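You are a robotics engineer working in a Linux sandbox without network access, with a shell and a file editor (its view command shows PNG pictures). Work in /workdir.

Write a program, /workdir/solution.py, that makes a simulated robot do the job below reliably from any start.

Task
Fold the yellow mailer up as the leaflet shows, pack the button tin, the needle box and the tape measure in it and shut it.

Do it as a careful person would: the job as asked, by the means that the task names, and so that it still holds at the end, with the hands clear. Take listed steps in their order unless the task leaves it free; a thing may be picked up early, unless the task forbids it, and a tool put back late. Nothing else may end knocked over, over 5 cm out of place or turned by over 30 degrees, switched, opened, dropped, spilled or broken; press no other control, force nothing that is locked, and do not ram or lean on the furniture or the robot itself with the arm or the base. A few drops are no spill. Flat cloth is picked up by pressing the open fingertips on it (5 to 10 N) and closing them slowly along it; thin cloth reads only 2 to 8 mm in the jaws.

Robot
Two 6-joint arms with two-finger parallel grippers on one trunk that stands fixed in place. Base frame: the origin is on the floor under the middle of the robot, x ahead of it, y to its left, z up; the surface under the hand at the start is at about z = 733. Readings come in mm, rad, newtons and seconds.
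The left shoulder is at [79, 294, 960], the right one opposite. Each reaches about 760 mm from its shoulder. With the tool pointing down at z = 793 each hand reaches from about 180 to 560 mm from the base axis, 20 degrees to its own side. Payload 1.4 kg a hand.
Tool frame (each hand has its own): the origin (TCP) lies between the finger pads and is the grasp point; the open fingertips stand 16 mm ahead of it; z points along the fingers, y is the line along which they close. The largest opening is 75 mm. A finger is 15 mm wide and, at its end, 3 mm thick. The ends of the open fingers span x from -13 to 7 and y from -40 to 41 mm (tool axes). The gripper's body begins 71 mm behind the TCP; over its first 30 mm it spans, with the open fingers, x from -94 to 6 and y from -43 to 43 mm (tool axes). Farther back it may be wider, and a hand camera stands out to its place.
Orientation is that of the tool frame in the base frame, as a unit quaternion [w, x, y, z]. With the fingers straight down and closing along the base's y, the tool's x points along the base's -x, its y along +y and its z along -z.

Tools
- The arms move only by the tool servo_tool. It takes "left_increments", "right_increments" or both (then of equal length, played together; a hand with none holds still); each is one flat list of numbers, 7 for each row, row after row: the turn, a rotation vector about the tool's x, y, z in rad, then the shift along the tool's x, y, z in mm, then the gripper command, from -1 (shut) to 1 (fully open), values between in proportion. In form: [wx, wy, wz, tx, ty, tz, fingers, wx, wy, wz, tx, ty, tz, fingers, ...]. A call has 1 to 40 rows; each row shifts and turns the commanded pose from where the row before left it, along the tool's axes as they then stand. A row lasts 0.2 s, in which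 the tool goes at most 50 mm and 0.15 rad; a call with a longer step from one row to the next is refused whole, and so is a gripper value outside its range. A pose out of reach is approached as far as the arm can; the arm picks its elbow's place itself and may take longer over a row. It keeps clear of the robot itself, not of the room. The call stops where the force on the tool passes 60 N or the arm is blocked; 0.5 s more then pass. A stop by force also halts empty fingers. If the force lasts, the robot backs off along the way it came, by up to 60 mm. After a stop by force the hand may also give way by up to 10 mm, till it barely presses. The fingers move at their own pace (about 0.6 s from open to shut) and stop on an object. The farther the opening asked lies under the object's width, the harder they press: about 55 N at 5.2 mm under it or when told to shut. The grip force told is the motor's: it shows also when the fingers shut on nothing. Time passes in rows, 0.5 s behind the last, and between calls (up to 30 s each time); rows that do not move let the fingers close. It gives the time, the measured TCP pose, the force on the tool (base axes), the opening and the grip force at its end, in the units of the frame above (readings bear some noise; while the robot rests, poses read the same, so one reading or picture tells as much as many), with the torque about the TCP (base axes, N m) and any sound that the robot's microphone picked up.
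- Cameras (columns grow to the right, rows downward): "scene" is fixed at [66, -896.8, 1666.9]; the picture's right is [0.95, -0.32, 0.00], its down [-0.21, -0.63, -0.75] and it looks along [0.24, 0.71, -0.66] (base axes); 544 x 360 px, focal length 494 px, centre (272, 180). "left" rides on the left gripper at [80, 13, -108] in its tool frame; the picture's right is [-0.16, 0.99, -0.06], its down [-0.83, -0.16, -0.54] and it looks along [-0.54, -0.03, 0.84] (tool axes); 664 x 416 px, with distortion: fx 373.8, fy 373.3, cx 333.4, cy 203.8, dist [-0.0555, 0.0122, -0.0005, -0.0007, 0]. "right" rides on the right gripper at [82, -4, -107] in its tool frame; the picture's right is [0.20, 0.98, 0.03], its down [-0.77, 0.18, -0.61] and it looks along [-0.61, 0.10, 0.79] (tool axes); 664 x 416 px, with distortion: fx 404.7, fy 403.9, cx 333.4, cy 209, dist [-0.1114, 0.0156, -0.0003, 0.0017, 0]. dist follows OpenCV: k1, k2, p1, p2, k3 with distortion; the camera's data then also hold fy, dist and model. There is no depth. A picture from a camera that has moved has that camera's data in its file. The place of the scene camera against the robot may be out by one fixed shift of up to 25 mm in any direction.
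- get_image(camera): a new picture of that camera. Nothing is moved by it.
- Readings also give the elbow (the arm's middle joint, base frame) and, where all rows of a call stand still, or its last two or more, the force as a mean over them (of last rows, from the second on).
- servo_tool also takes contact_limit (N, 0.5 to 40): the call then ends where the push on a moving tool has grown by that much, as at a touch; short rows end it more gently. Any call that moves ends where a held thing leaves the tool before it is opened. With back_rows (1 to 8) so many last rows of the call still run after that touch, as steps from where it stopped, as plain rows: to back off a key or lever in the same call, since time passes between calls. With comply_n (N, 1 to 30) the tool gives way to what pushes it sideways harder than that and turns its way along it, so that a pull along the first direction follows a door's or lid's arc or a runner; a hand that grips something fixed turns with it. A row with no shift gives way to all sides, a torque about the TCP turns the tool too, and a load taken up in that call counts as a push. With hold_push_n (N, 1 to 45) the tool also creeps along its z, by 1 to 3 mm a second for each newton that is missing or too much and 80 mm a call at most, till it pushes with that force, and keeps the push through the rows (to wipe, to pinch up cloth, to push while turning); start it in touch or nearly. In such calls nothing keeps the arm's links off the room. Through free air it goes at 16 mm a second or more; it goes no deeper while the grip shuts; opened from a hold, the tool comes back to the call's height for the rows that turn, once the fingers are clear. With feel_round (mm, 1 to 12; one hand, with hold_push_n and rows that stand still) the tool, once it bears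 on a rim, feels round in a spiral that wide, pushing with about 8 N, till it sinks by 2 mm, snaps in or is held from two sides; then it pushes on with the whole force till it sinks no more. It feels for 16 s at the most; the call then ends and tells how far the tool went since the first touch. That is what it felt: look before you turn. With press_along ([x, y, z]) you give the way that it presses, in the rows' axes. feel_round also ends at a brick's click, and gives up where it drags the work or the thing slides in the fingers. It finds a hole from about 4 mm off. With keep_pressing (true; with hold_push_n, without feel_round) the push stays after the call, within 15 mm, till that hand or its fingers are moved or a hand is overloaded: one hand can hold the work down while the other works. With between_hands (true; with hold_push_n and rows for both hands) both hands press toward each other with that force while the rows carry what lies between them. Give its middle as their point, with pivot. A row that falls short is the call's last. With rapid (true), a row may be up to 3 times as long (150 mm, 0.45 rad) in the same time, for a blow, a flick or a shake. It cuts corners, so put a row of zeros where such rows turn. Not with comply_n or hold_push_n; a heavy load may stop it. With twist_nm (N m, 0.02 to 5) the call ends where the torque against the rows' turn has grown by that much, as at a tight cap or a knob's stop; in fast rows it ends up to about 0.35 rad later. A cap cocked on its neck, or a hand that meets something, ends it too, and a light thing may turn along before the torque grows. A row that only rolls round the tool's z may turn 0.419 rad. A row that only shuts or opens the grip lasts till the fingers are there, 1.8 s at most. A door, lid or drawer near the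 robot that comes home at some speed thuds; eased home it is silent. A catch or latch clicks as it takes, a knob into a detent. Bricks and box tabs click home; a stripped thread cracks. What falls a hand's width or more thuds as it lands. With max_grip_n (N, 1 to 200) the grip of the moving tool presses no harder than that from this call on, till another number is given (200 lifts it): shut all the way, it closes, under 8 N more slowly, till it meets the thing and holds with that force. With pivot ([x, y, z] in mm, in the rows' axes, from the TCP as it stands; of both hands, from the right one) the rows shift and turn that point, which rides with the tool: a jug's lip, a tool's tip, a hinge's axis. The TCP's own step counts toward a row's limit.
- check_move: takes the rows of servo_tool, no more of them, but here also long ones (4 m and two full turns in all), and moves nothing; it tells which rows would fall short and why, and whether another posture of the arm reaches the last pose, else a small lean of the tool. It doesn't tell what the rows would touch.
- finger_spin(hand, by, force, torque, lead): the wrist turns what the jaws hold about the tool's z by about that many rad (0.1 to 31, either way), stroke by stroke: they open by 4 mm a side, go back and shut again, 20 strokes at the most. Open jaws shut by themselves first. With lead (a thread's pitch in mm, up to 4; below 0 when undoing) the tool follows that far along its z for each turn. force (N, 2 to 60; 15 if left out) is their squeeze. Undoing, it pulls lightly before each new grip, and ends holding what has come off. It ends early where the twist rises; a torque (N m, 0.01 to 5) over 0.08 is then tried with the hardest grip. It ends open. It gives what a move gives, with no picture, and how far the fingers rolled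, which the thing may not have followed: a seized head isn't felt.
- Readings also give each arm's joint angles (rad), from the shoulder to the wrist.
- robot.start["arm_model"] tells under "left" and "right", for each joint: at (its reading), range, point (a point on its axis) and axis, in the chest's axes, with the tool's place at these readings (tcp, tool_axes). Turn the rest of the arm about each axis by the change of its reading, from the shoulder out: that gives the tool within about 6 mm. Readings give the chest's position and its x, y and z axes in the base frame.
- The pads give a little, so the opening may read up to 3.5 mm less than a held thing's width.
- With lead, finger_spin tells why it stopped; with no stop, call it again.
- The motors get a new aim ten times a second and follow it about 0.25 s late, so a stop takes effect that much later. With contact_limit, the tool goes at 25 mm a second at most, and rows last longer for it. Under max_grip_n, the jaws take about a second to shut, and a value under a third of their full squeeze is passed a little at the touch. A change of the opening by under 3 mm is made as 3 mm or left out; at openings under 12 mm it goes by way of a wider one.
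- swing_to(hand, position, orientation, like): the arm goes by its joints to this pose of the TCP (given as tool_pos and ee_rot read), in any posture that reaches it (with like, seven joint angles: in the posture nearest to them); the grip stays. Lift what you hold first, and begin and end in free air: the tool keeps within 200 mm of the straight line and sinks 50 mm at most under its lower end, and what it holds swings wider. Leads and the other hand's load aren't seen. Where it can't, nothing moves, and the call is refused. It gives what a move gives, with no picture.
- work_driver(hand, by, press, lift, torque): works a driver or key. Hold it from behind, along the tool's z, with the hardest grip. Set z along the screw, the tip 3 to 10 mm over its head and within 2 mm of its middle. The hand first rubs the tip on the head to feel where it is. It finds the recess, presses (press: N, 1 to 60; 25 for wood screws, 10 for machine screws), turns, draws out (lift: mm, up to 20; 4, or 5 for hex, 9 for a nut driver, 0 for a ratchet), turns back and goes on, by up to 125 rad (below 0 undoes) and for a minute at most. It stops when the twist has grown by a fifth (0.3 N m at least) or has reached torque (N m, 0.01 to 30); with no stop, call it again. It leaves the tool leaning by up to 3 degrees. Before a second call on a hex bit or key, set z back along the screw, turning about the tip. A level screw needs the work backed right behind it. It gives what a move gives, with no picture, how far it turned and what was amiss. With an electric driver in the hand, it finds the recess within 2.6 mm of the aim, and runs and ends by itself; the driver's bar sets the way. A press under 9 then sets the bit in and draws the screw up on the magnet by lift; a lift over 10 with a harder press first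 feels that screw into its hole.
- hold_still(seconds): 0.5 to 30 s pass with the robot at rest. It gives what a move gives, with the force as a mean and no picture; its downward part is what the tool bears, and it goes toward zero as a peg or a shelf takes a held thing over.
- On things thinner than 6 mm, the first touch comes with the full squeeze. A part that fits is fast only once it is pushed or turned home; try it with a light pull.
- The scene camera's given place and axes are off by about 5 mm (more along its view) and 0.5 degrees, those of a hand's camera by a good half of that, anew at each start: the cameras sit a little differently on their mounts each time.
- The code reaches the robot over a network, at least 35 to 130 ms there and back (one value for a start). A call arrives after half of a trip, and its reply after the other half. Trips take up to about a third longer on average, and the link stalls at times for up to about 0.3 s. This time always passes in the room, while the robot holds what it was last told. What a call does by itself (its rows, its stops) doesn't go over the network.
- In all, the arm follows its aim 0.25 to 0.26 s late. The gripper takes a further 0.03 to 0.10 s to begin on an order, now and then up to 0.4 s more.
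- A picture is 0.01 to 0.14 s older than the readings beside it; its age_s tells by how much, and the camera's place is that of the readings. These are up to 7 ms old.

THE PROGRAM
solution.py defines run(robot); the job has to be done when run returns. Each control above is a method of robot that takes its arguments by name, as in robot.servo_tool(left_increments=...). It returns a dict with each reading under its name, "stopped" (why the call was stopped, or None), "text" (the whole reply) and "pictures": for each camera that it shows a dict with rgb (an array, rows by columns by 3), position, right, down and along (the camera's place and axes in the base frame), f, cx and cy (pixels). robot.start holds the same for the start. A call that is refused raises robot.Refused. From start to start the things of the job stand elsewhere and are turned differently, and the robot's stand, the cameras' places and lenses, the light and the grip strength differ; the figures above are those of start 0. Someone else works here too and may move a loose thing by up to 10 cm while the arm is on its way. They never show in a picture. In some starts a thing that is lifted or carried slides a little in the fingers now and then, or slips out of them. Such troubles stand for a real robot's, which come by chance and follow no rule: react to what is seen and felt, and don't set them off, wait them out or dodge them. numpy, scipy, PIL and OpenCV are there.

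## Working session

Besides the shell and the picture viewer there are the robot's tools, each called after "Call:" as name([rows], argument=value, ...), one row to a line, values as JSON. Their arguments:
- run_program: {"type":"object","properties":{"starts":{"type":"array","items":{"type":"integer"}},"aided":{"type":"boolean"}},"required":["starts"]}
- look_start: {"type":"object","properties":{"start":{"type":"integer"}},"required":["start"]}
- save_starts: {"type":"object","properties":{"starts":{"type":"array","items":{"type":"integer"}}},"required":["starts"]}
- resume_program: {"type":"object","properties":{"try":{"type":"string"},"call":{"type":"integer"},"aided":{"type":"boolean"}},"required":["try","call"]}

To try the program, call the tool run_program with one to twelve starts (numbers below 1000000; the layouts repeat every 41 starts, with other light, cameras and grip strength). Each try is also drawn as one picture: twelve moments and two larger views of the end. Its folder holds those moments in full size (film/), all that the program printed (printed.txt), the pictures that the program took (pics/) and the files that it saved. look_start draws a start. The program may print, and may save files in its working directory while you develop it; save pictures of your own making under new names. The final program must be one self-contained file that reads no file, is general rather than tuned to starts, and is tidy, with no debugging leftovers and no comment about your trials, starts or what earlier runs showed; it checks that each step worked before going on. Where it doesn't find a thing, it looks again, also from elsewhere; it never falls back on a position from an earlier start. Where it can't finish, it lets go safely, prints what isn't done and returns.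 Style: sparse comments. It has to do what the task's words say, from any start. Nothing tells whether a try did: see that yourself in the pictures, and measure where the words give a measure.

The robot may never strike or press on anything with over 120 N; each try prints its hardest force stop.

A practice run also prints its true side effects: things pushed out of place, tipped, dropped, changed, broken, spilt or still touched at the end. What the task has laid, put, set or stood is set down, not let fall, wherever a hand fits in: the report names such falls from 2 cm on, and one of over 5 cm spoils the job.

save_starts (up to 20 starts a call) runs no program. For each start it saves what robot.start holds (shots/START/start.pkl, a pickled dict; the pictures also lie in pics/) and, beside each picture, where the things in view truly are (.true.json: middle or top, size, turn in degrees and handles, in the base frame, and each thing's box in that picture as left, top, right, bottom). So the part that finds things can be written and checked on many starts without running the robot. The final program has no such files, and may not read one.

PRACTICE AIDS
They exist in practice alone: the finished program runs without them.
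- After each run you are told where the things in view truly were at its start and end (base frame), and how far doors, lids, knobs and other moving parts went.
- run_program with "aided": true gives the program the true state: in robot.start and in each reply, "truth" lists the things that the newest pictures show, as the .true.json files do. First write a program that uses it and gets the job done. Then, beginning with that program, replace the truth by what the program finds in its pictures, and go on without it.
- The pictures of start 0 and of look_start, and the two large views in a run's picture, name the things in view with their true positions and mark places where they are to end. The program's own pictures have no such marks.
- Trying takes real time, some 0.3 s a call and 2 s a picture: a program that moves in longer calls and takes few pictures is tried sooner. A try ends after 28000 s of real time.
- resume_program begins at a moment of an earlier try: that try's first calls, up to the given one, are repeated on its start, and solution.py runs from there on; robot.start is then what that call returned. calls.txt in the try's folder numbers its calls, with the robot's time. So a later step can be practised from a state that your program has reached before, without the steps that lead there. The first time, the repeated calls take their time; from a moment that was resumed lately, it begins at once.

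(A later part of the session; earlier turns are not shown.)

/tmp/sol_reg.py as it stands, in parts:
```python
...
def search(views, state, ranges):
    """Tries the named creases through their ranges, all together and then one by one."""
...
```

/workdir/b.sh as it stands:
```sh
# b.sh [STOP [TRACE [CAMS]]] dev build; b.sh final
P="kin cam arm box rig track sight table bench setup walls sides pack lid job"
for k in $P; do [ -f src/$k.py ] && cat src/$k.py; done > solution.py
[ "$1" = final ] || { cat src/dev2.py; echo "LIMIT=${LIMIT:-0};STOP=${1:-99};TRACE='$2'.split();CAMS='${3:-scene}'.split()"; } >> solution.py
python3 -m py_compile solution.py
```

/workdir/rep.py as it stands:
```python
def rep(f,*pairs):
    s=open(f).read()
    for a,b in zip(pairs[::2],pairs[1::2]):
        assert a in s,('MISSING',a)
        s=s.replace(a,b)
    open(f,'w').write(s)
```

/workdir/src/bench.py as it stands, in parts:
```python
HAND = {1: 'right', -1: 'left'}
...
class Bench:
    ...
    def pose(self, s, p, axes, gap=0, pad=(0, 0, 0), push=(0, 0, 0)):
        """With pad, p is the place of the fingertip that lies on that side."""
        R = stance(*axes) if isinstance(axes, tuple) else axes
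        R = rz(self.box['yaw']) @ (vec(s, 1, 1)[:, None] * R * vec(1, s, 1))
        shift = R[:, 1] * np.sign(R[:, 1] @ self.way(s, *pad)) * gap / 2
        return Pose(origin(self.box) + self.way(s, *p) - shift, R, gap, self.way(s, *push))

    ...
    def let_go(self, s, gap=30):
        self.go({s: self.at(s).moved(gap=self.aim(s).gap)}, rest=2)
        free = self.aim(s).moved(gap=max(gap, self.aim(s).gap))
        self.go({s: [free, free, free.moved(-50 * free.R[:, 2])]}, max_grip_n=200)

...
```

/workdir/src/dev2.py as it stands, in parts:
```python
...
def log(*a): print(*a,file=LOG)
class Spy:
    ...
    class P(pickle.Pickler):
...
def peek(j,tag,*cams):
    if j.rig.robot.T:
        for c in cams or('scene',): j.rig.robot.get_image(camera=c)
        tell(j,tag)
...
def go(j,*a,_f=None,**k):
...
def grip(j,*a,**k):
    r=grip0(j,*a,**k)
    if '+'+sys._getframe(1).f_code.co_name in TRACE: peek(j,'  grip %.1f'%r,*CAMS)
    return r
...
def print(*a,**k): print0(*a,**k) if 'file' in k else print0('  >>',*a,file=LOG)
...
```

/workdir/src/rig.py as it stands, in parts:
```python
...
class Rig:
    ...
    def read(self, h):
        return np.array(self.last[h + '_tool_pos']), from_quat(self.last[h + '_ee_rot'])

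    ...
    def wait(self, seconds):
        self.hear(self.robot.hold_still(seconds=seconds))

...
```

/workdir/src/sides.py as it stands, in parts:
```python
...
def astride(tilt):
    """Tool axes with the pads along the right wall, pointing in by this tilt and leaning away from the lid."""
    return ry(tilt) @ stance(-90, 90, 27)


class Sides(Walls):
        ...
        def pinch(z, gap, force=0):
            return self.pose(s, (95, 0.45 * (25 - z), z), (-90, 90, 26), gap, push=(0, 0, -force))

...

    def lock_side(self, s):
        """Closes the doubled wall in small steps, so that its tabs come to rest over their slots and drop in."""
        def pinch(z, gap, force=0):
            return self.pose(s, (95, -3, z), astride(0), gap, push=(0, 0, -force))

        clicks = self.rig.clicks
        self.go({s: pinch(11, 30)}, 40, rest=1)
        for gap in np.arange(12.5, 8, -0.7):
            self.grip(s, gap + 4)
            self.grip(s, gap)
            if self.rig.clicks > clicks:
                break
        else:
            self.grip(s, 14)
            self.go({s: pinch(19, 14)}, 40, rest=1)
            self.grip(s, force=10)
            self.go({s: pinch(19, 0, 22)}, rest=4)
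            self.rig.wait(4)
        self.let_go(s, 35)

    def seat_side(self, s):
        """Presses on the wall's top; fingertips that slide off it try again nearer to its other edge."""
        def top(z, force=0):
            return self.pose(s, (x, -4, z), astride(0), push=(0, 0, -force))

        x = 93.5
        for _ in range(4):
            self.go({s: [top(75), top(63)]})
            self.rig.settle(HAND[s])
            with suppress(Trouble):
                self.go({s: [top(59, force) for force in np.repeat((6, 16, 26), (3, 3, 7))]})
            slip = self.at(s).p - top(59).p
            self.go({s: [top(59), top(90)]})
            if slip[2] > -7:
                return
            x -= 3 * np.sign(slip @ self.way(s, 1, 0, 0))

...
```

View /workdir/pics/m.png

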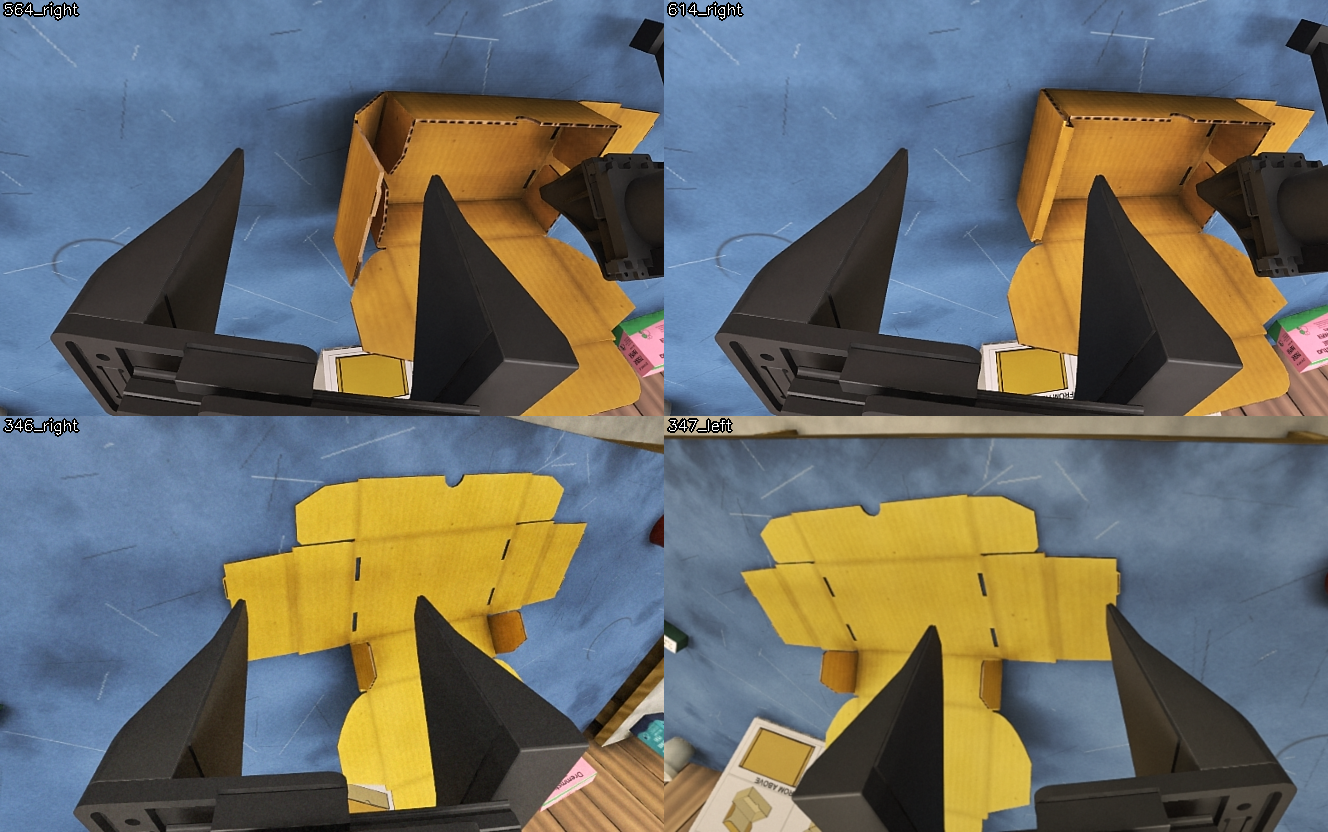

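```bash
cd /workdir && cat > ls.py <<'E'
import sys,glob,re
for n in sys.argv[1:]:
  for d in sorted(glob.glob('runs/%s_start*'%n)):
    L=open(d+'/log.txt').read().split('\n');o=[];ck=-1;b=None
    for l in L:
        if l.startswith('CK'):
            ck=int(l.split()[1])
            if ck in(5,6,7,9): o.append('b%s'%b)
            if ck in(9,10): o.append('|')
        m=re.search(r' b=-?\d*~(-?\d+)',l)
        if m:
            b=m[1]
            if 'prop_back' in l:
                if o[-1][0]=='p' and o[-2][0]=='p': o.pop()
                o.append('p'+b)
        if ck in(9,10):
            if 'bear' in l: o.append('R')
            if 'click' in l: o.append('C')
            m=re.search(r'seat_side\+7.*\[\S+ (\S+) \S+\]tab(\S+)',l)
            if m: o.append('s%.0f/%s'%(float(m[1]),m[2]))
            elif 'seat_side+7' in l: o.append('s')
    print(d[5:].replace('start',''),*o[:26])
E
python3 ls.py 140 142 144
```

```text
140_107 b39 b41 b41 b41 | p32 p87 R C s80/90.8 | R s94/92.1 s94/92.0 C s94/92.1
140_44 b45 b42 b43 b43 | p35 p88 R C s80/90.7 | R C s93/92.1
140_54 b41 b42 b44 b44 | p33 p88 R C s80/90.7 | R C s94/92.0
140_60 b42 b42 b42 b42 | p35 p87 R C s82/90.8 | R C s93/92.1 s93/92.1
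140_61 b41 b41 b42 b42 | p34 p89 R C s80/90.7 | R C s94/92.0 s94/92.0
140_64
140_67 b42 b41 b42 b42 | p32 p88 R C s80/90.7 | R C s94/92.0
140_70 b43 b41 b42 b42 | p42 p88 R s80/90.7 C s93/90.8 | R s94/92.0 C s94/92.0
140_72 b42 b42 b43 b43 | p35 p88 R C s82/90.8 | R C s93/92.0
140_74 b41 b40 b41 b41 | p33 p88 R C s80/90.8 | R C s93/92.0
140_75 b41 b41 b42 b42 | p33 p88 R C s80/90.8 | R C s94/92.1
140_80 b45 b41 b41 b41 | p35 p88 R C s82/90.8 | R C s94/92.0
142_64 b41 b40 b41 b41 | p33 p88 R C | R C
144_104 b41 b40 b41 b41 | p34 p88 R C s80/90.8 | R C s94/92.1
144_105 b41 b42 b42 b42 | p42 p88 R s70/90.1 C s80/90.8 | R s93/92.0 s93/92.0 C s94/92.1
144_110 b42 b41 b42 b42 | p33 p88 R C s80/90.7 | R C s93/92.0
144_117 b41 b42 b42 b42 | p35 p88 R C s81/90.8 | R C s94/92.0
144_46 b36 b32 b32 b32 | p25 p86 R s80/90.7 C s93/90.7 | R s93/92.0 C s94/92.0 s94/92.0
144_55 b41 b42 b42 b42 | p33 p88 R C s81/90.8 | R s93/92.0 C s93/92.1
144_77 b40
144_79 b42 b41 b42 b42 | p34 p88 R C s81/90.8 s93/90.8 | R C s94/92.0
144_81 b36 b31 b33 b33 | p25 p85 R s70/90.0 R s70/89.9 s70/89.9 R s70/89.8 s70/88.4
144_82 b41 b41 b42 b42 | p37 p88 R C s80/90.7 | R s94/92.0 s94/92.0 s94/92.1
144_84 b43 b41 b42 b42 | p35 p88 R C s80/90.8 | R C s94/92.0
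144_86 b42 b41 b42 b42 | p35 p87 R C s81/90.8 | R s94/92.1 R s94/92.0 C s94/92.0 s94/92.0
```

```bash
cd /workdir && for r in 144_start82 144_start86; do echo == $r; sed -n '/^CK 10 /,/^CK 11 /p' runs/$r/log.txt | grep -v -E "resync|f=8.~8. box|seat_side\+12" | sed -e 's/box([^)]*) //; s/T([^)]*) //; s/P(0,0,-16) g//; s/: the held thing.*//' | cut -c1-140 | head -42; done; grep -c -E "click|heard in pic" runs/144_start82/log.txt; grep -E "click|heard" runs/144_start82/log.txt
```

```text
== 144_start82
CK 10 fold_side 1 call 519
 526  812s look_round 855 0.86: f=88~88 b=~90 LfE=90~93 err(1,0,-1)
 531  821s fold_side 329 0.77: Lo=~0 Lt=~0 Li=0~-0 err(1,-1,-1) r e(-2,4,3) 9
 541  845s fold_side 312 0.81: Lo=~52 Lt=45~48 Li=2~-2 err(1,-1,-1) r e(-2,4,3) 9
  ! 549 ['stopped in row 2 (left hand)
      bear 0.0
  ! 560 ['stopped in row 3 (left hand)
 587  914s fold_side 323 0.73: Lo=~79 Lt=77~88 Li=~88 err(1,-4,0) r e(-2,5,3) 9 l e(1,4,6) P(0,0,0) g75
 591  919s   seat_side+7: Lo=90 Lt=81 Li=98 l[89.6 80.7 98.5]tab90.8 r[89.9 93.9 86.6]tab92.0 err(1,-4,0) r e(-2,5,3) 9
 597  926s   seat_side+10: Lt=94 Li=86 l[90.4 94.0 86.4]tab91.9 r[89.8 93.9 86.6]tab92.0 err(1,-4,0) r e(-2,6,3) 9 l e(1,-5,-4) P(0,0,-26) g
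 603  933s fold_side 365 0.82: Lo=~88 Lt=93~92 Li=~85 err(3,-3,0) r e(-2,5,3) 9
 633  982s fold_side 364 0.82: Lo=~88 Lt=87~91 Li=~85 err(3,-4,0) r e(-2,5,3) 9
 635  985s fold_side 342 0.85: f=89~90 err(2,-3,0) r e(-2,5,3) 9
 637  987s   seat_side+7: Li=92 l[89.5 87.4 91.8]tab90.7 r[90.0 94.0 86.5]tab92.0 err(2,-3,0) r e(-2,5,3) 9
 643  994s   seat_side+10: Lt=94 Li=86 l[90.4 94.0 86.5]tab92.0 r[90.0 94.0 86.5]tab92.0 err(2,-3,0) r e(-2,6,3) 9 l e(0,-4,-2) P(0,0,-26) g
 649 1001s fold_side 358 0.80: Lo=~88 Lt=93~92 Li=~85 err(3,-3,0) r e(-2,5,3) 9
 679 1050s fold_side 328 0.82: Lo=~88 Lt=88~91 Li=~85 err(2,-4,0) r e(-2,6,3) 9
 681 1053s fold_side 332 0.82: f=90~89 err(2,-3,0) r e(-2,6,3) 9
 683 1055s   seat_side+7: Li=91 l[89.5 87.9 91.4]tab90.8 r[90.0 94.2 86.4]tab92.1 err(2,-3,0) r e(-2,6,3) 9
 689 1062s   seat_side+10: Lt=95 Li=86 l[89.6 94.9 85.6]tab92.0 r[90.0 94.2 86.4]tab92.1 err(2,-3,0) r e(-2,6,2) 9 l e(0,-4,-4) P(0,0,-26) g
 695 1069s fold_side 360 0.81: Lo=~88 Lt=94~92 Li=~85 err(2,-3,0) r e(-2,6,3) 9
 699 1076s fold_side: err(0,-5,0)
CK 11 fold_side -1 call 699
== 144_start86
CK 10 fold_side 1 call 536
 543  833s look_round 861 0.84: f=~88 b=~90 LfE=90~92 err(1,0,0) l e(1,3,7) P(0,0,0) g75
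 548  843s fold_side 350 0.81: Lo=~-0 Lt=~0 Li=0~-0 err(0,-1,1) r e(-2,4,2) 9 l e(1,3,7) P(0,0,0) g75
 558  867s fold_side 326 0.85: Lo=~52 Lt=49~49 Li=2~1 err(0,-1,0) r e(-2,4,2) 9
      bear 0.0
 600  933s fold_side 314 0.78: Lo=~79 Lt=70~80 Li=~90 err(4,-2,0) r e(-2,4,1) 9
 604  938s   seat_side+7: Lo=90 Li=108 l[89.8 69.9 108.0]tab89.9 r[89.9 93.5 87.1]tab92.1 err(3,-2,0) r e(-2,4,1) 9
 610  945s   seat_side+10: l[89.7 70.5 107.2]tab89.6 r[89.9 93.5 87.1]tab92.1 err(3,-2,0) r e(-2,4,1) 9 l e(-2,-5,0) P(0,0,-26) g0 F(-1,-1,2
 616  952s fold_side 297 0.85: Lo=~88 Lt=70~82 Li=~85 err(3,-2,0) r e(-1,4,1) 9
  ! 626 ['stopped in row 4 (left hand)
  ! 627 ['stopped in row 1 (left hand)
 650 1012s fold_side 327 0.83: Lo=~54 Lt=56~70 Li=63~48 err(0,-1,0) r e(-1,4,1) 9
      bear 0.0
  ! 666 ['stopped in row 2 (left hand)
  ! 672 ['stopped in row 4 (left hand)
  ! 675 ['stopped in row 4 (left hand)
 696 1082s fold_side 334 0.77: Lo=~79 Lt=70~88 Li=~90 err(1,-2,0) r e(-1,5,1) 9
 700 1087s   seat_side+7: Li=108 l[89.8 69.7 108.0]tab89.7 r[89.6 94.0 86.5]tab92.0 err(1,-3,0) r e(-1,5,1) 9
 706 1094s   seat_side+10: l[89.7 70.0 107.5]tab89.5 r[89.6 94.0 86.5]tab92.0 err(1,-3,0) r e(-1,6,1) 9 l e(-1,-3,-1) P(0,0,-26) g0 F(0,2,25
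 712 1101s fold_side 342 0.78: Lo=~79 Lt=70~90 Li=~88 err(3,-2,0) r e(-1,6,1) 9
  ! 726 ['stopped in row 4 (left hand)
 745 1154s fold_side 342 0.82: Lo=~89 Lt=78~90 Li=~77 err(2,-3,1) r e(-2,7,1) 9 l e(1,4,6) P(0,0,0) g74
  ! 748 ['heard: click, click']
 749 1159s   seat_side+7: Lt=80 Li=99 l[89.7 80.4 98.8]tab90.8 r[89.7 94.1 86.4]tab92.0 err(1,-3,1) r e(-2,7,1) 9
 755 1167s   seat_side+10: Lt=94 Li=86 l[90.4 94.1 86.4]tab92.0 r[89.7 94.1 86.4]tab92.0 err(1,-2,1) r e(-2,7,1) 9 l e(0,-4,-2) P(0,0,-26) g
 761 1173s fold_side 291 0.74: Lo=~77 Lt=93~75 Li=~78 err(3,-2,1) r e(-2,7,1) 9
 765 1178s   seat_side+7: l[89.5 92.8 86.5]tab90.8 r[89.8 94.1 86.4]tab92.0 err(2,-1,1) r e(-2,7,1) 9
 771 1186s   seat_side+10: l[90.1 94.5 85.9]tab91.9 r[89.8 94.1 86.4]tab92.0 err(2,-1,1) r e(-2,7,1) 9 l e(0,-3,-2) P(0,0,-26) g0 F(0,0,26)
 777 1192s fold_side 331 0.81: Lo=~87 Lt=93~86 Li=~83 err(3,-3,1) r e(-2,6,1) 9
 781 1199s fold_side: err(2,-3,1)
CK 11 fold_side -1 call 781
1
  ! 490 ['heard: click, click']
```

```bash
cd /workdir && sed -i 's/seat_side\\+7\.\*\\\[/seat_side\\+7.*?\\[/' ls.py && python3 ls.py 140 144 | cut -d'|' -f1,3 | sed 's/ b[0-9]*//g'; cat src/box.py
```

```text
140_107 | R s70/90.0 s79/90.8 C s94/90.7
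140_44 | R C s81/90.8
140_54 | R C s81/90.8
140_60 | R C s80/90.7 s93/90.8
140_61 | R C s81/90.8 s93/90.8
140_64
140_67 | R C s82/90.7
140_70 | R s80/90.7 C s93/90.8
140_72 | R C s80/90.7
140_74 | R C s80/90.8
140_75 | R C s81/90.8
140_80 | R C s83/90.7
144_104 | R C s82/90.8
144_105 | R s70/90.1 s78/90.8 C s90/90.8
144_110 | R C s81/90.8
144_117 | R C s81/90.8
144_46 | R s70/89.8 C s81/90.8 s93/90.7
144_55 | R s79/90.8 C s93/90.8
144_77
144_79 | R C s81/90.8
144_81 
144_82 | R s81/90.8 s87/90.7 s88/90.8
144_84 | R C s81/90.8
144_86 | R s70/89.9 R s70/89.7 C s80/90.8 s93/90.8


def pattern():
    """The mailer's panels: parent, direction away from the crease, the crease's distance, outline."""
    def whole(*half):
        return [*half, *[(-x, y) for x, y in half[::-1]]]

    panels = {
        'base': (None, (0, 0), 0, whole((98.3, -59), (98.3, 59))),
        'front': ('base', (0, -1), 59, whole((4, -103.8), (8.5, -107.5), (10.5, -113.5), (95, -113.5), (95, -59))),
        'back': ('base', (0, 1), 59, whole((95, 59), (95, 114))),
        'lid': ('back', (0, 1), 114, whole((87, 114), (87, 228.7))),
        'tuck': ('lid', (0, 1), 228.7, whole((82, 228.7), (82, 257), (79.3, 267), (72, 274.3), (62, 277)))}
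    ear = [(95, 62.3), (145.7, 62.3), (149, 66), (149, 95.7), (123.7, 109.7), (95, 111.7)]
    side = {
        'outer': ('base', 98.3, [(98.3, -60), (153.3, -60), (153.3, 60), (98.3, 60)]),
        'top': ('outer', 153.3, [(153.3, -56), (160.1, -56), (160.1, 56), (153.3, 56)]),
        'inner': ('top', 160.1, [(160.1, -55.7), (211.7, -53), (211.7, 53), (160.1, 55.7)]),
        'back ear': ('back', 95, ear),
        'front ear': ('front', 95, [(x, -y) for x, y in ear[::-1]]),
        'wing': ('lid', 87, [(87, 116.7), (95, 118), (105, 124.3), (116.7, 138.3), (132, 165), (132, 205.7),
                             (87, 221.4)])}
    for hand, s in (('right', 1), ('left', -1)):
        for name, (parent, crease, outline) in side.items():
            panels[hand + ' ' + name] = (parent if parent in panels else hand + ' ' + parent, (s, 0), crease,
                                         [(s * x, y) for x, y in outline[::s]])
    return {k: (parent, vec(*u, 0), crease, np.c_[outline, np.zeros(len(outline))])
            for k, (parent, u, crease, outline) in panels.items()}


PANELS = pattern()
CREASES = [k for k in PANELS if k != 'base']
UP = vec(0, 0, 1)


def fold(angles):
    """For each panel the axes and shift that take its flat points into the mailer's frame."""
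    out = {'base': (np.eye(3), vec(0, 0, 1.5))}
    for k in CREASES:
        parent, u, crease, _ = PANELS[k]
        R, t = out[parent]
        H = turn(np.radians(angles.get(k, 0.0)) * vec(u[1], -u[0], 0))
        out[k] = R @ H, t + crease * R @ (u - H @ u)
    return out
```

```bash
cd /workdir && LIMIT=118 sh b.sh -1 "+lock_side roll_side seat_side" "scene"
```

```text
(no output)
```

Call:
resume_program(try="144_start86", call=536, aided=true)

```text
start 86: the program ran to its end; ended at 968 s after 120 calls; force stops 0; side effects: mk box right side is still touched; mk box right inner is still touched; picture: runs/145_start86/film.png
truly, at the start (base frame, mm): yellow mailer middle [360.0, 58.0, 727.0], turned -43.0 degrees; button tin middle [295.0, 305.0, 737.0], turned -67.0 degrees; yellow mailer inside top [363.0, 61.0, 729.0], turned -43.0 degrees; needle box middle [454.0, 328.0, 736.0], turned 26.0 degrees; tape measure middle [537.0, -203.0, 735.0], turned -159.0 degrees; yellow mailer left back ear middle [330.0, 203.0, 727.0], turned to 0.0 degrees (shut 90.0, open 0.0); yellow mailer front wall middle [301.0, -5.0, 727.0], turned to 0.0 degrees (shut 90.0, open 0.0); yellow mailer right front ear middle [390.0, -87.0, 727.0], turned to -0.0 degrees (shut 90.0, open 0.0); yellow mailer left lid wing middle [400.0, 258.0, 727.0], turned to 0.0 degrees (shut 90.0, open 0.0); yellow mailer left outer wall middle [268.0, 145.0, 727.0], turned to -0.0 degrees (shut 90.0, open 0.0); yellow mailer left wall top middle [245.0, 166.0, 727.0], turned to 0.0 degrees (shut 90.0, open 0.0); yellow mailer left inner wall middle [223.0, 186.0, 727.0], turned to 0.0 degrees (shut 90.0, open 0.0); yellow mailer back wall middle [419.0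, 122.0, 727.0], turned to -0.0 degrees (shut 90.0, open 0.0); yellow mailer right outer wall middle [452.0, -28.0, 727.0], turned to -0.0 degrees (shut 90.0, open 0.0); yellow mailer lid middle [477.0, 183.0, 727.0], turned to -0.0 degrees (shut 90.0, open 0.0); yellow mailer right wall top middle [474.0, -49.0, 727.0], turned to 0.0 degrees (shut 90.0, open 0.0)
truly, at the end (base frame, mm): yellow mailer middle [402.0, -4.0, 727.0], turned -87.0 degrees; button tin middle [403.0, 482.0, 737.0], turned 20.0 degrees; needle box middle [398.0, 380.0, 736.0], turned 13.0 degrees; tape measure middle [395.0, -393.0, 735.0], turned 174.0 degrees; yellow mailer right outer wall middle [407.0, -102.0, 755.0], turned to 90.0 degrees (shut 90.0, open 0.0); yellow mailer right inner wall middle [406.0, -95.0, 755.0], turned to 86.4 degrees (shut 90.0, open 0.0); yellow mailer left outer wall middle [397.0, 95.0, 755.0], turned to 89.7 degrees (shut 90.0, open 0.0); yellow mailer left inner wall middle [397.0, 87.0, 758.0], turned to 106.9 degrees (shut 90.0, open 0.0); yellow mailer right wall top middle [407.0, -98.0, 782.0], turned to 94.1 degrees (shut 90.0, open 0.0); yellow mailer left front ear middle [363.0, 90.0, 755.0], turned to 89.5 degrees (shut 90.0, open 0.0); yellow mailer right front ear middle [373.0, -100.0, 755.0], turned to 89.6 degrees (shut 90.0, open 0.0); yellow mailer left wall top middle [397.0, 92.0, 784.0], turned to 69.8 degrees (shut 90.0, open 0.0); yellow mailer right lid wing middle [469.0, -107.0, 841.0], turned to 0.0 degrees (shut 90.0, open 0.0); yellow mailer front wall middle [342.0, -7.0, 755.0], turned to 88.2 degrees (shut 90.0, open 0.0); yellow mailer back wall middle [461.0, -1.0, 755.0], turned to 89.2 degrees (shut 90.0, open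 0.0); yellow mailer left lid wing middle [458.0, 107.0, 841.0], turned to 0.0 degrees (shut 90.0, open 0.0)
truly, parts that move: yellow mailer left back ear turns from 90 (shut) to 0 (open) degrees: 0 at the start, 0 to 154.4 on the way, 89.5 at the end; yellow mailer front wall turns from 90 (shut) to 0 (open) degrees: 0 at the start, 0 to 146.6 on the way, 88.2 at the end; yellow mailer right front ear turns from 90 (shut) to 0 (open) degrees: -0 at the start, -27.9 to 154.2 on the way, 89.6 at the end; yellow mailer left lid wing turns from 90 (shut) to 0 (open) degrees: 0 at the start, 0 to 0 on the way, 0 at the end; yellow mailer left outer wall turns from 90 (shut) to 0 (open) degrees: -0 at the start, -0 to 90.5 on the way, 89.7 at the end; yellow mailer left wall top turns from 90 (shut) to 0 (open) degrees: 0 at the start, 0 to 99.9 on the way, 69.8 at the end; yellow mailer left inner wall turns from 90 (shut) to 0 (open) degrees: 0 at the start, 0 to 110 on the way, 106.9 at the end; yellow mailer back wall turns from 90 (shut) to 0 (open) degrees: -0 at the start, -0 to 89.3 on the way, 89.2 at the end
```

```bash
cd /workdir && sed -e 's/box([^)]*) //; s/T([^)]*) //; s/ r e([^)]*) P(0,0,-16) g.//; s/: the held thing.*//; s/ r\[[^]]*\]tab[0-9.]*//' runs/145_start86/log.txt | cut -c1-170
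```

```text
resumed /workdir/ck2/86_379.5_91.1_801.3_309.2_-177.1_890.2_825.4.pkl [ 379.3   90.9  801.   309.  -177.   890.2  825.4]
      resync left (0,0,1) (0,0,0)
 543  834s look_round 860 0.84: f=~88 b=~90 LfE=90~92 err(1,0,1) l e(1,3,7) P(0,0,0) g75
 548  842s fold_side 349 0.81: Lo=~-0 Lt=~0 Li=0~0 err(0,-1,1) l e(1,3,7) P(0,0,0) g75
 558  866s fold_side 333 0.86: Lo=~52 Lt=48~50 Li=2~-2 err(1,0,0)
 560  871s   roll_side+11: Lo=51 err(1,0,0)
 562  873s   roll_side+12: Lo=90 Lt=50 err(1,0,0) r e(-2,2,3) P(-2,0,-16) g9 l e(5,-1,3) P(2,0,0) g38
      bear 0.0
 576  887s   roll_side+18: Lt=99 Li=59 l[90.1 98.8 59.0]tab70.4 err(1,0,0)
 578  889s   lock_side+6.0: l[89.4 98.4 60.6]tab71.5 err(1,-1,0) l e(7,-4,-3) P(0,0,0) g28
 580  890s   grip 24.0: Lt=87 Li=76 l[89.7 87.0 76.2]tab75.3 err(1,0,0) tilt1
 582  892s   grip 19.8: Lt=78 Li=90 l[89.7 78.2 89.6]tab79.8 err(1,0,0) tilt1
 584  894s   grip 19.2: l[89.5 77.6 90.9]tab80.5 err(1,0,0) tilt1
 586  895s   grip 16.0: Lt=72 Li=100 l[90.2 72.0 99.7]tab83.7 err(1,0,0) tilt1
 588  897s   grip 16.2: l[89.2 73.5 98.5]tab84.0 err(1,0,0) tilt1
 590  898s   grip 14.0: Lt=70 Li=104 l[90.1 70.0 104.1]tab86.2 err(1,0,0) tilt1
 592  900s   grip 15.5: Lt=72 Li=100 l[89.3 72.5 100.3]tab84.8 err(1,0,0) tilt1
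 594  902s   grip 11.5: Lt=70 Li=107 l[89.8 69.6 107.4]tab89.0 err(1,0,0) tilt1
 596  903s   grip 13.2: l[89.7 69.9 107.2]tab89.1 err(1,0,0)
 598  905s   grip 10.2: Li=109 l[90.1 69.1 109.4]tab90.5 err(1,0,0)
 600  906s   grip 13.2: Li=107 l[89.7 69.8 107.1]tab88.9 err(1,0,0)
 602  908s   grip 10.2: Li=110 l[90.2 69.0 109.6]tab90.6 err(1,0,0)
 604  909s   grip 13.2: Li=107 l[89.7 69.8 107.2]tab89.0 err(1,0,0)
 606  911s   grip 9.0: Li=110 l[90.0 70.2 109.9]tab92.0 err(1,0,0)
 608  912s   grip 14.0: l[89.8 69.6 108.9]tab90.5 err(1,0,0)
 610  913s   lock_side+14.0: l[89.8 69.6 108.8]tab90.4 err(1,0,0)
 613  917s   grip 9.0: l[90.1 70.0 110.0]tab91.9 err(1,0,0)
 615  919s   lock_side+16.0: l[90.0 70.2 109.9]tab92.0 err(1,0,0) l e(-1,1,0) P(0,0,-22) g9
 622  932s fold_side 335 0.75: Lo=~79 Lt=70~90 Li=~88 err(4,-1,1)
 624  935s fold_side 332 0.81: f=88~88 err(2,-1,1)
 626  938s   seat_side+7: l[89.8 69.8 108.3]tab90.1 err(2,-1,1)
 632  945s   seat_side+10: Li=107 l[89.7 70.5 107.4]tab89.8 err(2,-1,1) l e(-2,-4,0) P(0,0,-26) g0 F(0,0,29)
 634  948s   seat_side+12: l[89.7 69.9 107.8]tab89.7 err(2,-1,1)
 638  952s fold_side 329 0.81: Lo=~89 Lt=70~85 Li=~82 err(2,-2,1)
 640  954s fold_side 333 0.82: f=88~88 err(2,-2,1)
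 643  959s   lock_side+6.0: l[89.7 69.9 107.2]tab89.1 err(2,-2,1)
 645  961s   grip 16.8: l[89.7 69.9 107.1]tab89.0 err(2,-2,1)
 647  962s   grip 12.8: l[89.7 69.9 107.0]tab88.9 err(2,-2,1)
 649  964s   grip 15.8: l[89.7 69.9 106.9]tab88.8 err(2,-2,1)
 651  965s   grip 12.2: l[89.7 69.8 107.1]tab88.9 err(2,-2,1)
 653  967s   grip 15.2: l[89.7 69.8 106.9]tab88.7 err(2,-2,1)
LIMIT
 656  967s end: err(2,-2,1)
real 249s
```

```bash
cd /workdir && cp src/sides.py keep/sides_144.py && python3 - <<'E'
from rep import rep
rep('src/sides.py','''            self.go({s: pinch(19, 14)}, 40, rest=1)
            self.grip(s, force=10)
            self.go({s: pinch(19, 0, 22)}, rest=4)
            self.rig.wait(4)
''','''            self.go({s: pinch(28, 14)}, 40, rest=1)
            self.grip(s, force=4)
            self.go({s: [pinch(z, 0, (28 - z) / 2) for z in (24, 20, 16, 12, 8)]}, 10, rest=2)
''')
rep('src/dev2.py',"peek(j,'  grip %.1f'%r,*CAMS)","peek(j,'  grip %.1f %.1fN'%(r,j.rig.last[HAND[a[0]]+'_grasp_force']),*CAMS)")
E
cat > sl.sh <<'E'
sed -e 's/box([^)]*) //; s/T([^)]*) //; s/ [rl] e([^)]*) P(0,0,-16) g[0-9]*//; s/: the held thing.*//; s/\(\]tab[0-9.]*\) r\[[^]]*\]tab[0-9.]*/\1/; s/ [LR][tio]=[0-9]* / /g' runs/$(ls runs | tail -1)/log.txt | cut -c1-170 | tail -n +${1:-1}
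E
LIMIT=100 sh b.sh -1 "+lock_side roll_side seat_side" "scene"
```

```text
(no output)
```

Call:
resume_program(try="144_start86", call=536, aided=true)

```text
start 86: the program ran to its end; ended at 945 s after 102 calls; force stops 0; side effects: mk box right side is still touched; mk box right inner is still touched; mk box left roll is still touched; picture: runs/146_start86/film.png
truly, at the start (base frame, mm): yellow mailer middle [360.0, 58.0, 727.0], turned -43.0 degrees; button tin middle [295.0, 305.0, 737.0], turned -67.0 degrees; yellow mailer inside top [363.0, 61.0, 729.0], turned -43.0 degrees; needle box middle [454.0, 328.0, 736.0], turned 26.0 degrees; tape measure middle [537.0, -203.0, 735.0], turned -159.0 degrees; yellow mailer left back ear middle [330.0, 203.0, 727.0], turned to 0.0 degrees (shut 90.0, open 0.0); yellow mailer front wall middle [301.0, -5.0, 727.0], turned to 0.0 degrees (shut 90.0, open 0.0); yellow mailer right front ear middle [390.0, -87.0, 727.0], turned to -0.0 degrees (shut 90.0, open 0.0); yellow mailer left lid wing middle [400.0, 258.0, 727.0], turned to 0.0 degrees (shut 90.0, open 0.0); yellow mailer left outer wall middle [268.0, 145.0, 727.0], turned to -0.0 degrees (shut 90.0, open 0.0); yellow mailer left wall top middle [245.0, 166.0, 727.0], turned to 0.0 degrees (shut 90.0, open 0.0); yellow mailer left inner wall middle [223.0, 186.0, 727.0], turned to 0.0 degrees (shut 90.0, open 0.0); yellow mailer back wall middle [419.0, 122.0, 727.0], turned to -0.0 degrees (shut 90.0, open 0.0); yellow mailer right outer wall middle [452.0, -28.0, 727.0], turned to -0.0 degrees (shut 90.0, open 0.0); yellow mailer lid middle [477.0, 183.0, 727.0], turned to -0.0 degrees (shut 90.0, open 0.0); yellow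 mailer right wall top middle [474.0, -49.0, 727.0], turned to 0.0 degrees (shut 90.0, open 0.0)
truly, at the end (base frame, mm): yellow mailer middle [402.0, -2.0, 727.0], turned -87.0 degrees; button tin middle [403.0, 482.0, 737.0], turned 20.0 degrees; yellow mailer inside top [406.0, -2.0, 729.0], turned -87.0 degrees; needle box middle [398.0, 380.0, 736.0], turned 13.0 degrees; tape measure middle [395.0, -393.0, 735.0], turned 174.0 degrees; yellow mailer right outer wall middle [407.0, -101.0, 755.0], turned to 89.7 degrees (shut 90.0, open 0.0); yellow mailer right inner wall middle [407.0, -94.0, 755.0], turned to 86.8 degrees (shut 90.0, open 0.0); yellow mailer right wall top middle [407.0, -97.0, 782.0], turned to 93.7 degrees (shut 90.0, open 0.0); yellow mailer left wall top middle [398.0, 93.0, 783.0], turned to 80.4 degrees (shut 90.0, open 0.0); yellow mailer right front ear middle [373.0, -99.0, 754.0], turned to 89.5 degrees (shut 90.0, open 0.0); yellow mailer left inner wall middle [398.0, 89.0, 757.0], turned to 98.7 degrees (shut 90.0, open 0.0); yellow mailer left outer wall middle [397.0, 96.0, 755.0], turned to 89.6 degrees (shut 90.0, open 0.0); yellow mailer left front ear middle [364.0, 91.0, 754.0], turned to 89.5 degrees (shut 90.0, open 0.0); yellow mailer left lid wing middle [459.0, 108.0, 841.0], turned to 0.0 degrees (shut 90.0, open 0.0); yellow mailer right lid wing middle [469.0, -106.0, 841.0], turned to 0.0 degrees (shut 90.0, open 0.0); yellow mailer front wall middle [342.0, -5.0, 755.0], turned to 88.3 degrees (shut 90.0, open 0.0)
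truly, parts that move: yellow mailer left back ear turns from 90 (shut) to 0 (open) degrees: 0 at the start, 0 to 90.2 on the way, 89.5 at the end; yellow mailer front wall turns from 90 (shut) to 0 (open) degrees: 0 at the start, 0 to 88.3 on the way, 88.3 at the end; yellow mailer right front ear turns from 90 (shut) to 0 (open) degrees: -0 at the start, -0 to 90 on the way, 89.5 at the end; yellow mailer left lid wing turns from 90 (shut) to 0 (open) degrees: 0 at the start, 0 to 0 on the way, 0 at the end; yellow mailer left outer wall turns from 90 (shut) to 0 (open) degrees: -0 at the start, -0 to 90.5 on the way, 89.6 at the end; yellow mailer left wall top turns from 90 (shut) to 0 (open) degrees: 0 at the start, 0 to 99.7 on the way, 80.4 at the end; yellow mailer left inner wall turns from 90 (shut) to 0 (open) degrees: 0 at the start, 0 to 109.6 on the way, 98.7 at the end; yellow mailer back wall turns from 90 (shut) to 0 (open) degrees: -0 at the start, -0 to 89.3 on the way, 89.1 at the end
```

```bash
cd /workdir && sh sl.sh 16
```

```text
 589  899s   grip 19.5 29.2N: l[89.1 78.9 89.4]tab80.3 err(-1,-1,0) tilt1
 591  901s   grip 17.8 47.4N: Li=95 l[89.7 75.2 94.8]tab82.0 err(-1,-1,0) tilt1 l e(3,-7,-2) P(0,0,0) g18
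 593  902s   grip 17.2 24.3N: l[89.4 74.9 95.7]tab82.6 err(-1,-1,0) tilt1
 595  904s   grip 14.5 28.5N: Li=103 l[90.2 70.4 103.1]tab85.5 err(-1,-1,0) tilt1 l e(1,-7,-1) P(0,0,0) g14
 597  905s   grip 14.8 7.0N: l[89.4 71.5 102.3]tab85.8 err(-1,-1,0) tilt1
 599  907s   grip 11.0 13.6N: l[89.8 69.6 108.1]tab89.7 err(-1,-1,0) tilt1
 601  909s   grip 14.5 7.8N: l[89.4 71.3 102.5]tab85.8 err(-1,-1,0) tilt1
 603  911s   grip 10.0 10.1N: l[89.9 69.3 109.4]tab90.7 err(-1,-1,0) tilt1
 605  913s   grip 12.0 0.1N: l[89.9 69.3 109.4]tab90.7 err(-1,-1,0)
 607  914s   grip 9.2 5.8N: l[90.0 70.5 109.6]tab92.0 err(-1,-1,0)
 609  916s   grip 14.2 0.1N: l[89.8 69.6 109.0]tab90.6 err(-1,-1,0)
 611  917s   lock_side+14.0: l[89.8 69.6 108.9]tab90.5 err(-1,-1,0)
 614  921s   grip 9.0 21.2N: l[90.0 71.3 108.8]tab92.0 err(-1,-1,0)
 616  922s   lock_side+16.0: l[90.1 71.4 108.8]tab92.0 err(-1,-1,0) l e(-2,1,4) P(0,0,-2) g9
 618  924s   lock_side+16.1: l[90.1 71.4 108.8]tab92.0 err(-1,-1,0) l e(-2,1,8) P(0,0,-4) g9
 620  925s   lock_side+16.2: l[90.2 71.4 108.7]tab91.9 err(-1,-1,0) l e(-2,1,13) P(0,0,-6) g9
 622  927s   lock_side+16.3: l[90.3 71.5 108.7]tab92.0 err(-1,-1,0) l e(-1,1,17) P(0,0,-8) g9
 624  928s   lock_side+16.4: l[90.3 71.7 108.5]tab92.0 err(-1,-1,0) l e(-1,2,21) P(0,0,-10) g9
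      resync left (0,1,0) (0,0,0)
 632  939s fold_side 315 0.76: Lo=~79 Lt=77~85 Li=~85 err(1,-4,0) l e(1,3,6) P(0,0,0) g75
 634  941s fold_side 333 0.82: f=88~88 err(0,-2,0) l e(1,3,6) P(0,0,0) g75
LIMIT
 638  944s end: Li=99 err(0,-2,0)
real 221s
```

```bash
cd /workdir && python3 - <<'E'
from rep import rep
s=open('src/sides.py').read()
a=s.index('    def lock_side');b=s.index('    def seat_side')
s=s[:a]+'''    def lock_side(self, s):
        """Closes the doubled wall in small steps till its tabs are over their slots, and strokes them down into them."""
        def pinch(z, gap, force=0):
            return self.pose(s, (95, -3, z), astride(0), gap, push=(0, 0, -force))

        clicks = self.rig.clicks
        self.go({s: pinch(11, 30)}, 40, rest=1)
        for gap, z in [(gap, 11) for gap in np.arange(12.5, 8, -0.7)] + [(gap, 26) for gap in (8.8, 8.5, 8.2, 7.9)]:
            self.grip(s, gap + 4)
            self.go({s: pinch(z, gap + 4)}, 40)
            self.grip(s, gap)
            if z > 11:
                self.go({s: pinch(9, gap, 5)}, 20, rest=1)
            if self.rig.clicks > clicks:
                break
        self.let_go(s, 35)

'''+s[b:]
open('src/sides.py','w').write(s)
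E
LIMIT=130 sh b.sh -1 "+lock_side roll_side seat_side" "scene"
```

```text
(no output)
```

Call:
resume_program(try="144_start86", call=536, aided=true)

```text
start 86: the program ran to its end; ended at 965 s after 132 calls; force stops 0; side effects: mk box right side is still touched; mk box right inner is still touched; mk box left side is still touched; picture: runs/147_start86/film.png
truly, at the start (base frame, mm): yellow mailer middle [360.0, 58.0, 727.0], turned -43.0 degrees; button tin middle [295.0, 305.0, 737.0], turned -67.0 degrees; yellow mailer inside top [363.0, 61.0, 729.0], turned -43.0 degrees; needle box middle [454.0, 328.0, 736.0], turned 26.0 degrees; tape measure middle [537.0, -203.0, 735.0], turned -159.0 degrees; yellow mailer left back ear middle [330.0, 203.0, 727.0], turned to 0.0 degrees (shut 90.0, open 0.0); yellow mailer front wall middle [301.0, -5.0, 727.0], turned to 0.0 degrees (shut 90.0, open 0.0); yellow mailer right front ear middle [390.0, -87.0, 727.0], turned to -0.0 degrees (shut 90.0, open 0.0); yellow mailer left lid wing middle [400.0, 258.0, 727.0], turned to 0.0 degrees (shut 90.0, open 0.0); yellow mailer left outer wall middle [268.0, 145.0, 727.0], turned to -0.0 degrees (shut 90.0, open 0.0); yellow mailer left wall top middle [245.0, 166.0, 727.0], turned to 0.0 degrees (shut 90.0, open 0.0); yellow mailer left inner wall middle [223.0, 186.0, 727.0], turned to 0.0 degrees (shut 90.0, open 0.0); yellow mailer back wall middle [419.0, 122.0, 727.0], turned to -0.0 degrees (shut 90.0, open 0.0); yellow mailer right outer wall middle [452.0, -28.0, 727.0], turned to -0.0 degrees (shut 90.0, open 0.0); yellow mailer lid middle [477.0, 183.0, 727.0], turned to -0.0 degrees (shut 90.0, open 0.0); yellow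 mailer right wall top middle [474.0, -49.0, 727.0], turned to 0.0 degrees (shut 90.0, open 0.0)
truly, at the end (base frame, mm): yellow mailer middle [403.0, -3.0, 727.0], turned -87.0 degrees; button tin middle [403.0, 482.0, 737.0], turned 20.0 degrees; needle box middle [398.0, 380.0, 736.0], turned 13.0 degrees; tape measure middle [395.0, -393.0, 735.0], turned 174.0 degrees; yellow mailer left wall top middle [398.0, 92.0, 784.0], turned to 55.6 degrees (shut 90.0, open 0.0); yellow mailer right outer wall middle [408.0, -101.0, 755.0], turned to 89.6 degrees (shut 90.0, open 0.0); yellow mailer right inner wall middle [408.0, -94.0, 755.0], turned to 86.4 degrees (shut 90.0, open 0.0); yellow mailer right wall top middle [408.0, -98.0, 782.0], turned to 94.1 degrees (shut 90.0, open 0.0); yellow mailer right front ear middle [374.0, -99.0, 755.0], turned to 89.5 degrees (shut 90.0, open 0.0); yellow mailer left outer wall middle [398.0, 95.0, 755.0], turned to 90.4 degrees (shut 90.0, open 0.0); yellow mailer left inner wall middle [400.0, 66.0, 773.0], turned to 62.8 degrees (shut 90.0, open 0.0); yellow mailer right back ear middle [441.0, -96.0, 754.0], turned to 89.5 degrees (shut 90.0, open 0.0); yellow mailer left front ear middle [364.0, 90.0, 755.0], turned to 90.1 degrees (shut 90.0, open 0.0); yellow mailer left back ear middle [431.0, 94.0, 754.0], turned to 90.1 degrees (shut 90.0, open 0.0); yellow mailer left lid wing middle [459.0, 107.0, 841.0], turned to 0.0 degrees (shut 90.0, open 0.0); yellow mailer right lid wing middle [470.0, -107.0, 841.0], turned to 0.0 degrees (shut 90.0, open 0.0)
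truly, parts that move: yellow mailer left back ear turns from 90 (shut) to 0 (open) degrees: 0 at the start, 0 to 90.1 on the way, 90.1 at the end; yellow mailer front wall turns from 90 (shut) to 0 (open) degrees: 0 at the start, 0 to 88.2 on the way, 88.2 at the end; yellow mailer right front ear turns from 90 (shut) to 0 (open) degrees: -0 at the start, -0 to 90 on the way, 89.5 at the end; yellow mailer left lid wing turns from 90 (shut) to 0 (open) degrees: 0 at the start, 0 to 0 on the way, 0 at the end; yellow mailer left outer wall turns from 90 (shut) to 0 (open) degrees: -0 at the start, -0 to 90.5 on the way, 90.4 at the end; yellow mailer left wall top turns from 90 (shut) to 0 (open) degrees: 0 at the start, 0 to 99.8 on the way, 55.6 at the end; yellow mailer left inner wall turns from 90 (shut) to 0 (open) degrees: 0 at the start, 0 to 110.9 on the way, 62.8 at the end; yellow mailer back wall turns from 90 (shut) to 0 (open) degrees: -0 at the start, -0 to 89.3 on the way, 89.2 at the end
```

```bash
cd /workdir && sh sl.sh 16 | grep -v "lock_side+9"
```

```text
 590  897s   grip 15.0 23.8N: Li=102 l[90.0 71.3 101.6]tab84.9 err(1,-1,0) tilt1
 592  898s   grip 16.2 6.0N: Li=99 l[89.2 73.4 98.7]tab84.1 err(0,-1,0) tilt1
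 596  901s   grip 14.0 24.3N: Li=104 l[90.1 70.0 104.0]tab86.1 err(0,-1,0) tilt1
 598  903s   grip 15.5 7.4N: Li=101 l[89.3 72.3 100.6]tab84.9 err(0,-1,0) tilt1
  ! 601 ['stopped in row 4 (left hand)
 603  907s   grip 10.5 2.5N: Li=109 l[89.9 69.4 109.2]tab90.6 err(0,-1,0) tilt1
 605  909s   grip 13.5 0.0N: l[89.8 69.5 109.1]tab90.6 err(0,-1,0)
 609  911s   grip 10.2 6.8N: l[89.9 69.4 109.2]tab90.6 err(0,-1,0)
 611  913s   grip 13.2 0.0N: l[89.8 69.5 109.1]tab90.6 err(0,-1,0)
 615  915s   grip 10.0 8.4N: l[90.0 69.1 109.6]tab90.7 err(0,-1,0)
 617  917s   grip 13.2 0.6N: l[89.7 69.7 107.5]tab89.2 err(0,-1,0)
 621  919s   grip 9.0 19.6N: l[90.0 70.2 109.9]tab92.0 err(0,-1,0)
 623  921s   grip 13.0 0.0N: l[89.8 69.5 109.0]tab90.5 err(0,-1,0)
  ! 626 ['stopped in row 3 (left hand)
 628  925s   grip 9.0 13.9N: l[90.0 69.4 110.6]tab91.9 err(-1,-1,0)
 630  927s   lock_side+12.0: l[90.4 70.5 109.5]tab91.9 err(-1,-1,0) l e(-1,1,18) P(0,0,-5) g9
 632  928s   grip 13.0 0.0N: l[89.9 69.4 109.1]tab90.5 err(-1,-1,0)
 636  931s   grip 9.8 9.0N: l[90.4 68.6 109.9]tab90.5 err(-1,-1,0)
 638  933s   lock_side+12.0: l[90.4 68.6 110.0]tab90.6 err(-1,-1,0) l e(-1,2,19) P(0,0,-5) g10
 640  935s   grip 11.2 5.7N: l[90.4 68.6 107.9]tab88.5 err(-1,-1,0) l e(-1,2,15) P(0,0,0) g11
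 644  938s   grip 9.0 19.2N: l[90.0 69.4 110.6]tab91.9 err(-1,-1,0) tilt1
 646  939s   lock_side+12.0: l[90.3 70.0 110.1]tab92.0 err(-1,-1,0) l e(-1,2,15) P(0,0,-5) g9
 648  941s   grip 12.0 0.0N: l[89.9 69.5 109.2]tab90.7 err(-1,-1,0) l e(-1,3,7) P(0,0,0) g12
 652  944s   grip 9.5 9.9N: l[90.4 68.6 110.0]tab90.6 err(-1,-1,0)
 654  946s   lock_side+12.0: l[90.3 69.2 110.8]tab91.9 err(-1,-1,0) l e(-1,2,19) P(0,0,-5) g9
      resync left (0,1,0) (0,0,0)
 662  957s fold_side 330 0.85: Lo=~53 Lt=56~70 Li=63~48 err(0,0,0)
 664  962s   roll_side+11: LfE=88 r[89.6 94.1 86.4]tab92.0 err(0,0,0)
LIMIT
 668  964s end: err(0,0,0) r e(-3,6,2) P(-2,0,-16) g9 l e(1,4,5) P(2,0,0) g38
real 292s
```

```bash
cd /workdir && python3 - <<'E'
s=open('src/sides.py').read()
a=s.index('    def lock_side');b=s.index('    def seat_side')
s=s[:a]+'''    def lock_side(self, s):
        """Closes the doubled wall in small steps, then levers its tabs over their slots and down into them."""
        def pinch(gap, tilt=0):
            return self.pose(s, (95 + 0.4 * tilt, -3, 11), astride(-tilt), gap)

        clicks = self.rig.clicks
        self.go({s: pinch(30)}, 40, rest=1)
        for gap in np.arange(12.5, 9.5, -0.7):
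            self.grip(s, gap + 4)
            self.grip(s, gap)
            if self.rig.clicks > clicks:
                break
        else:
            self.go({s: [pinch(gap, tilt) for tilt in (*range(1, 10), 6, 3, 0)]})
        self.let_go(s, 35)

'''+s[b:]
open('src/sides.py','w').write(s)
E
LIMIT=115 sh b.sh -1 "+lock_side roll_side seat_side" "scene"
```

```text
(no output)
```

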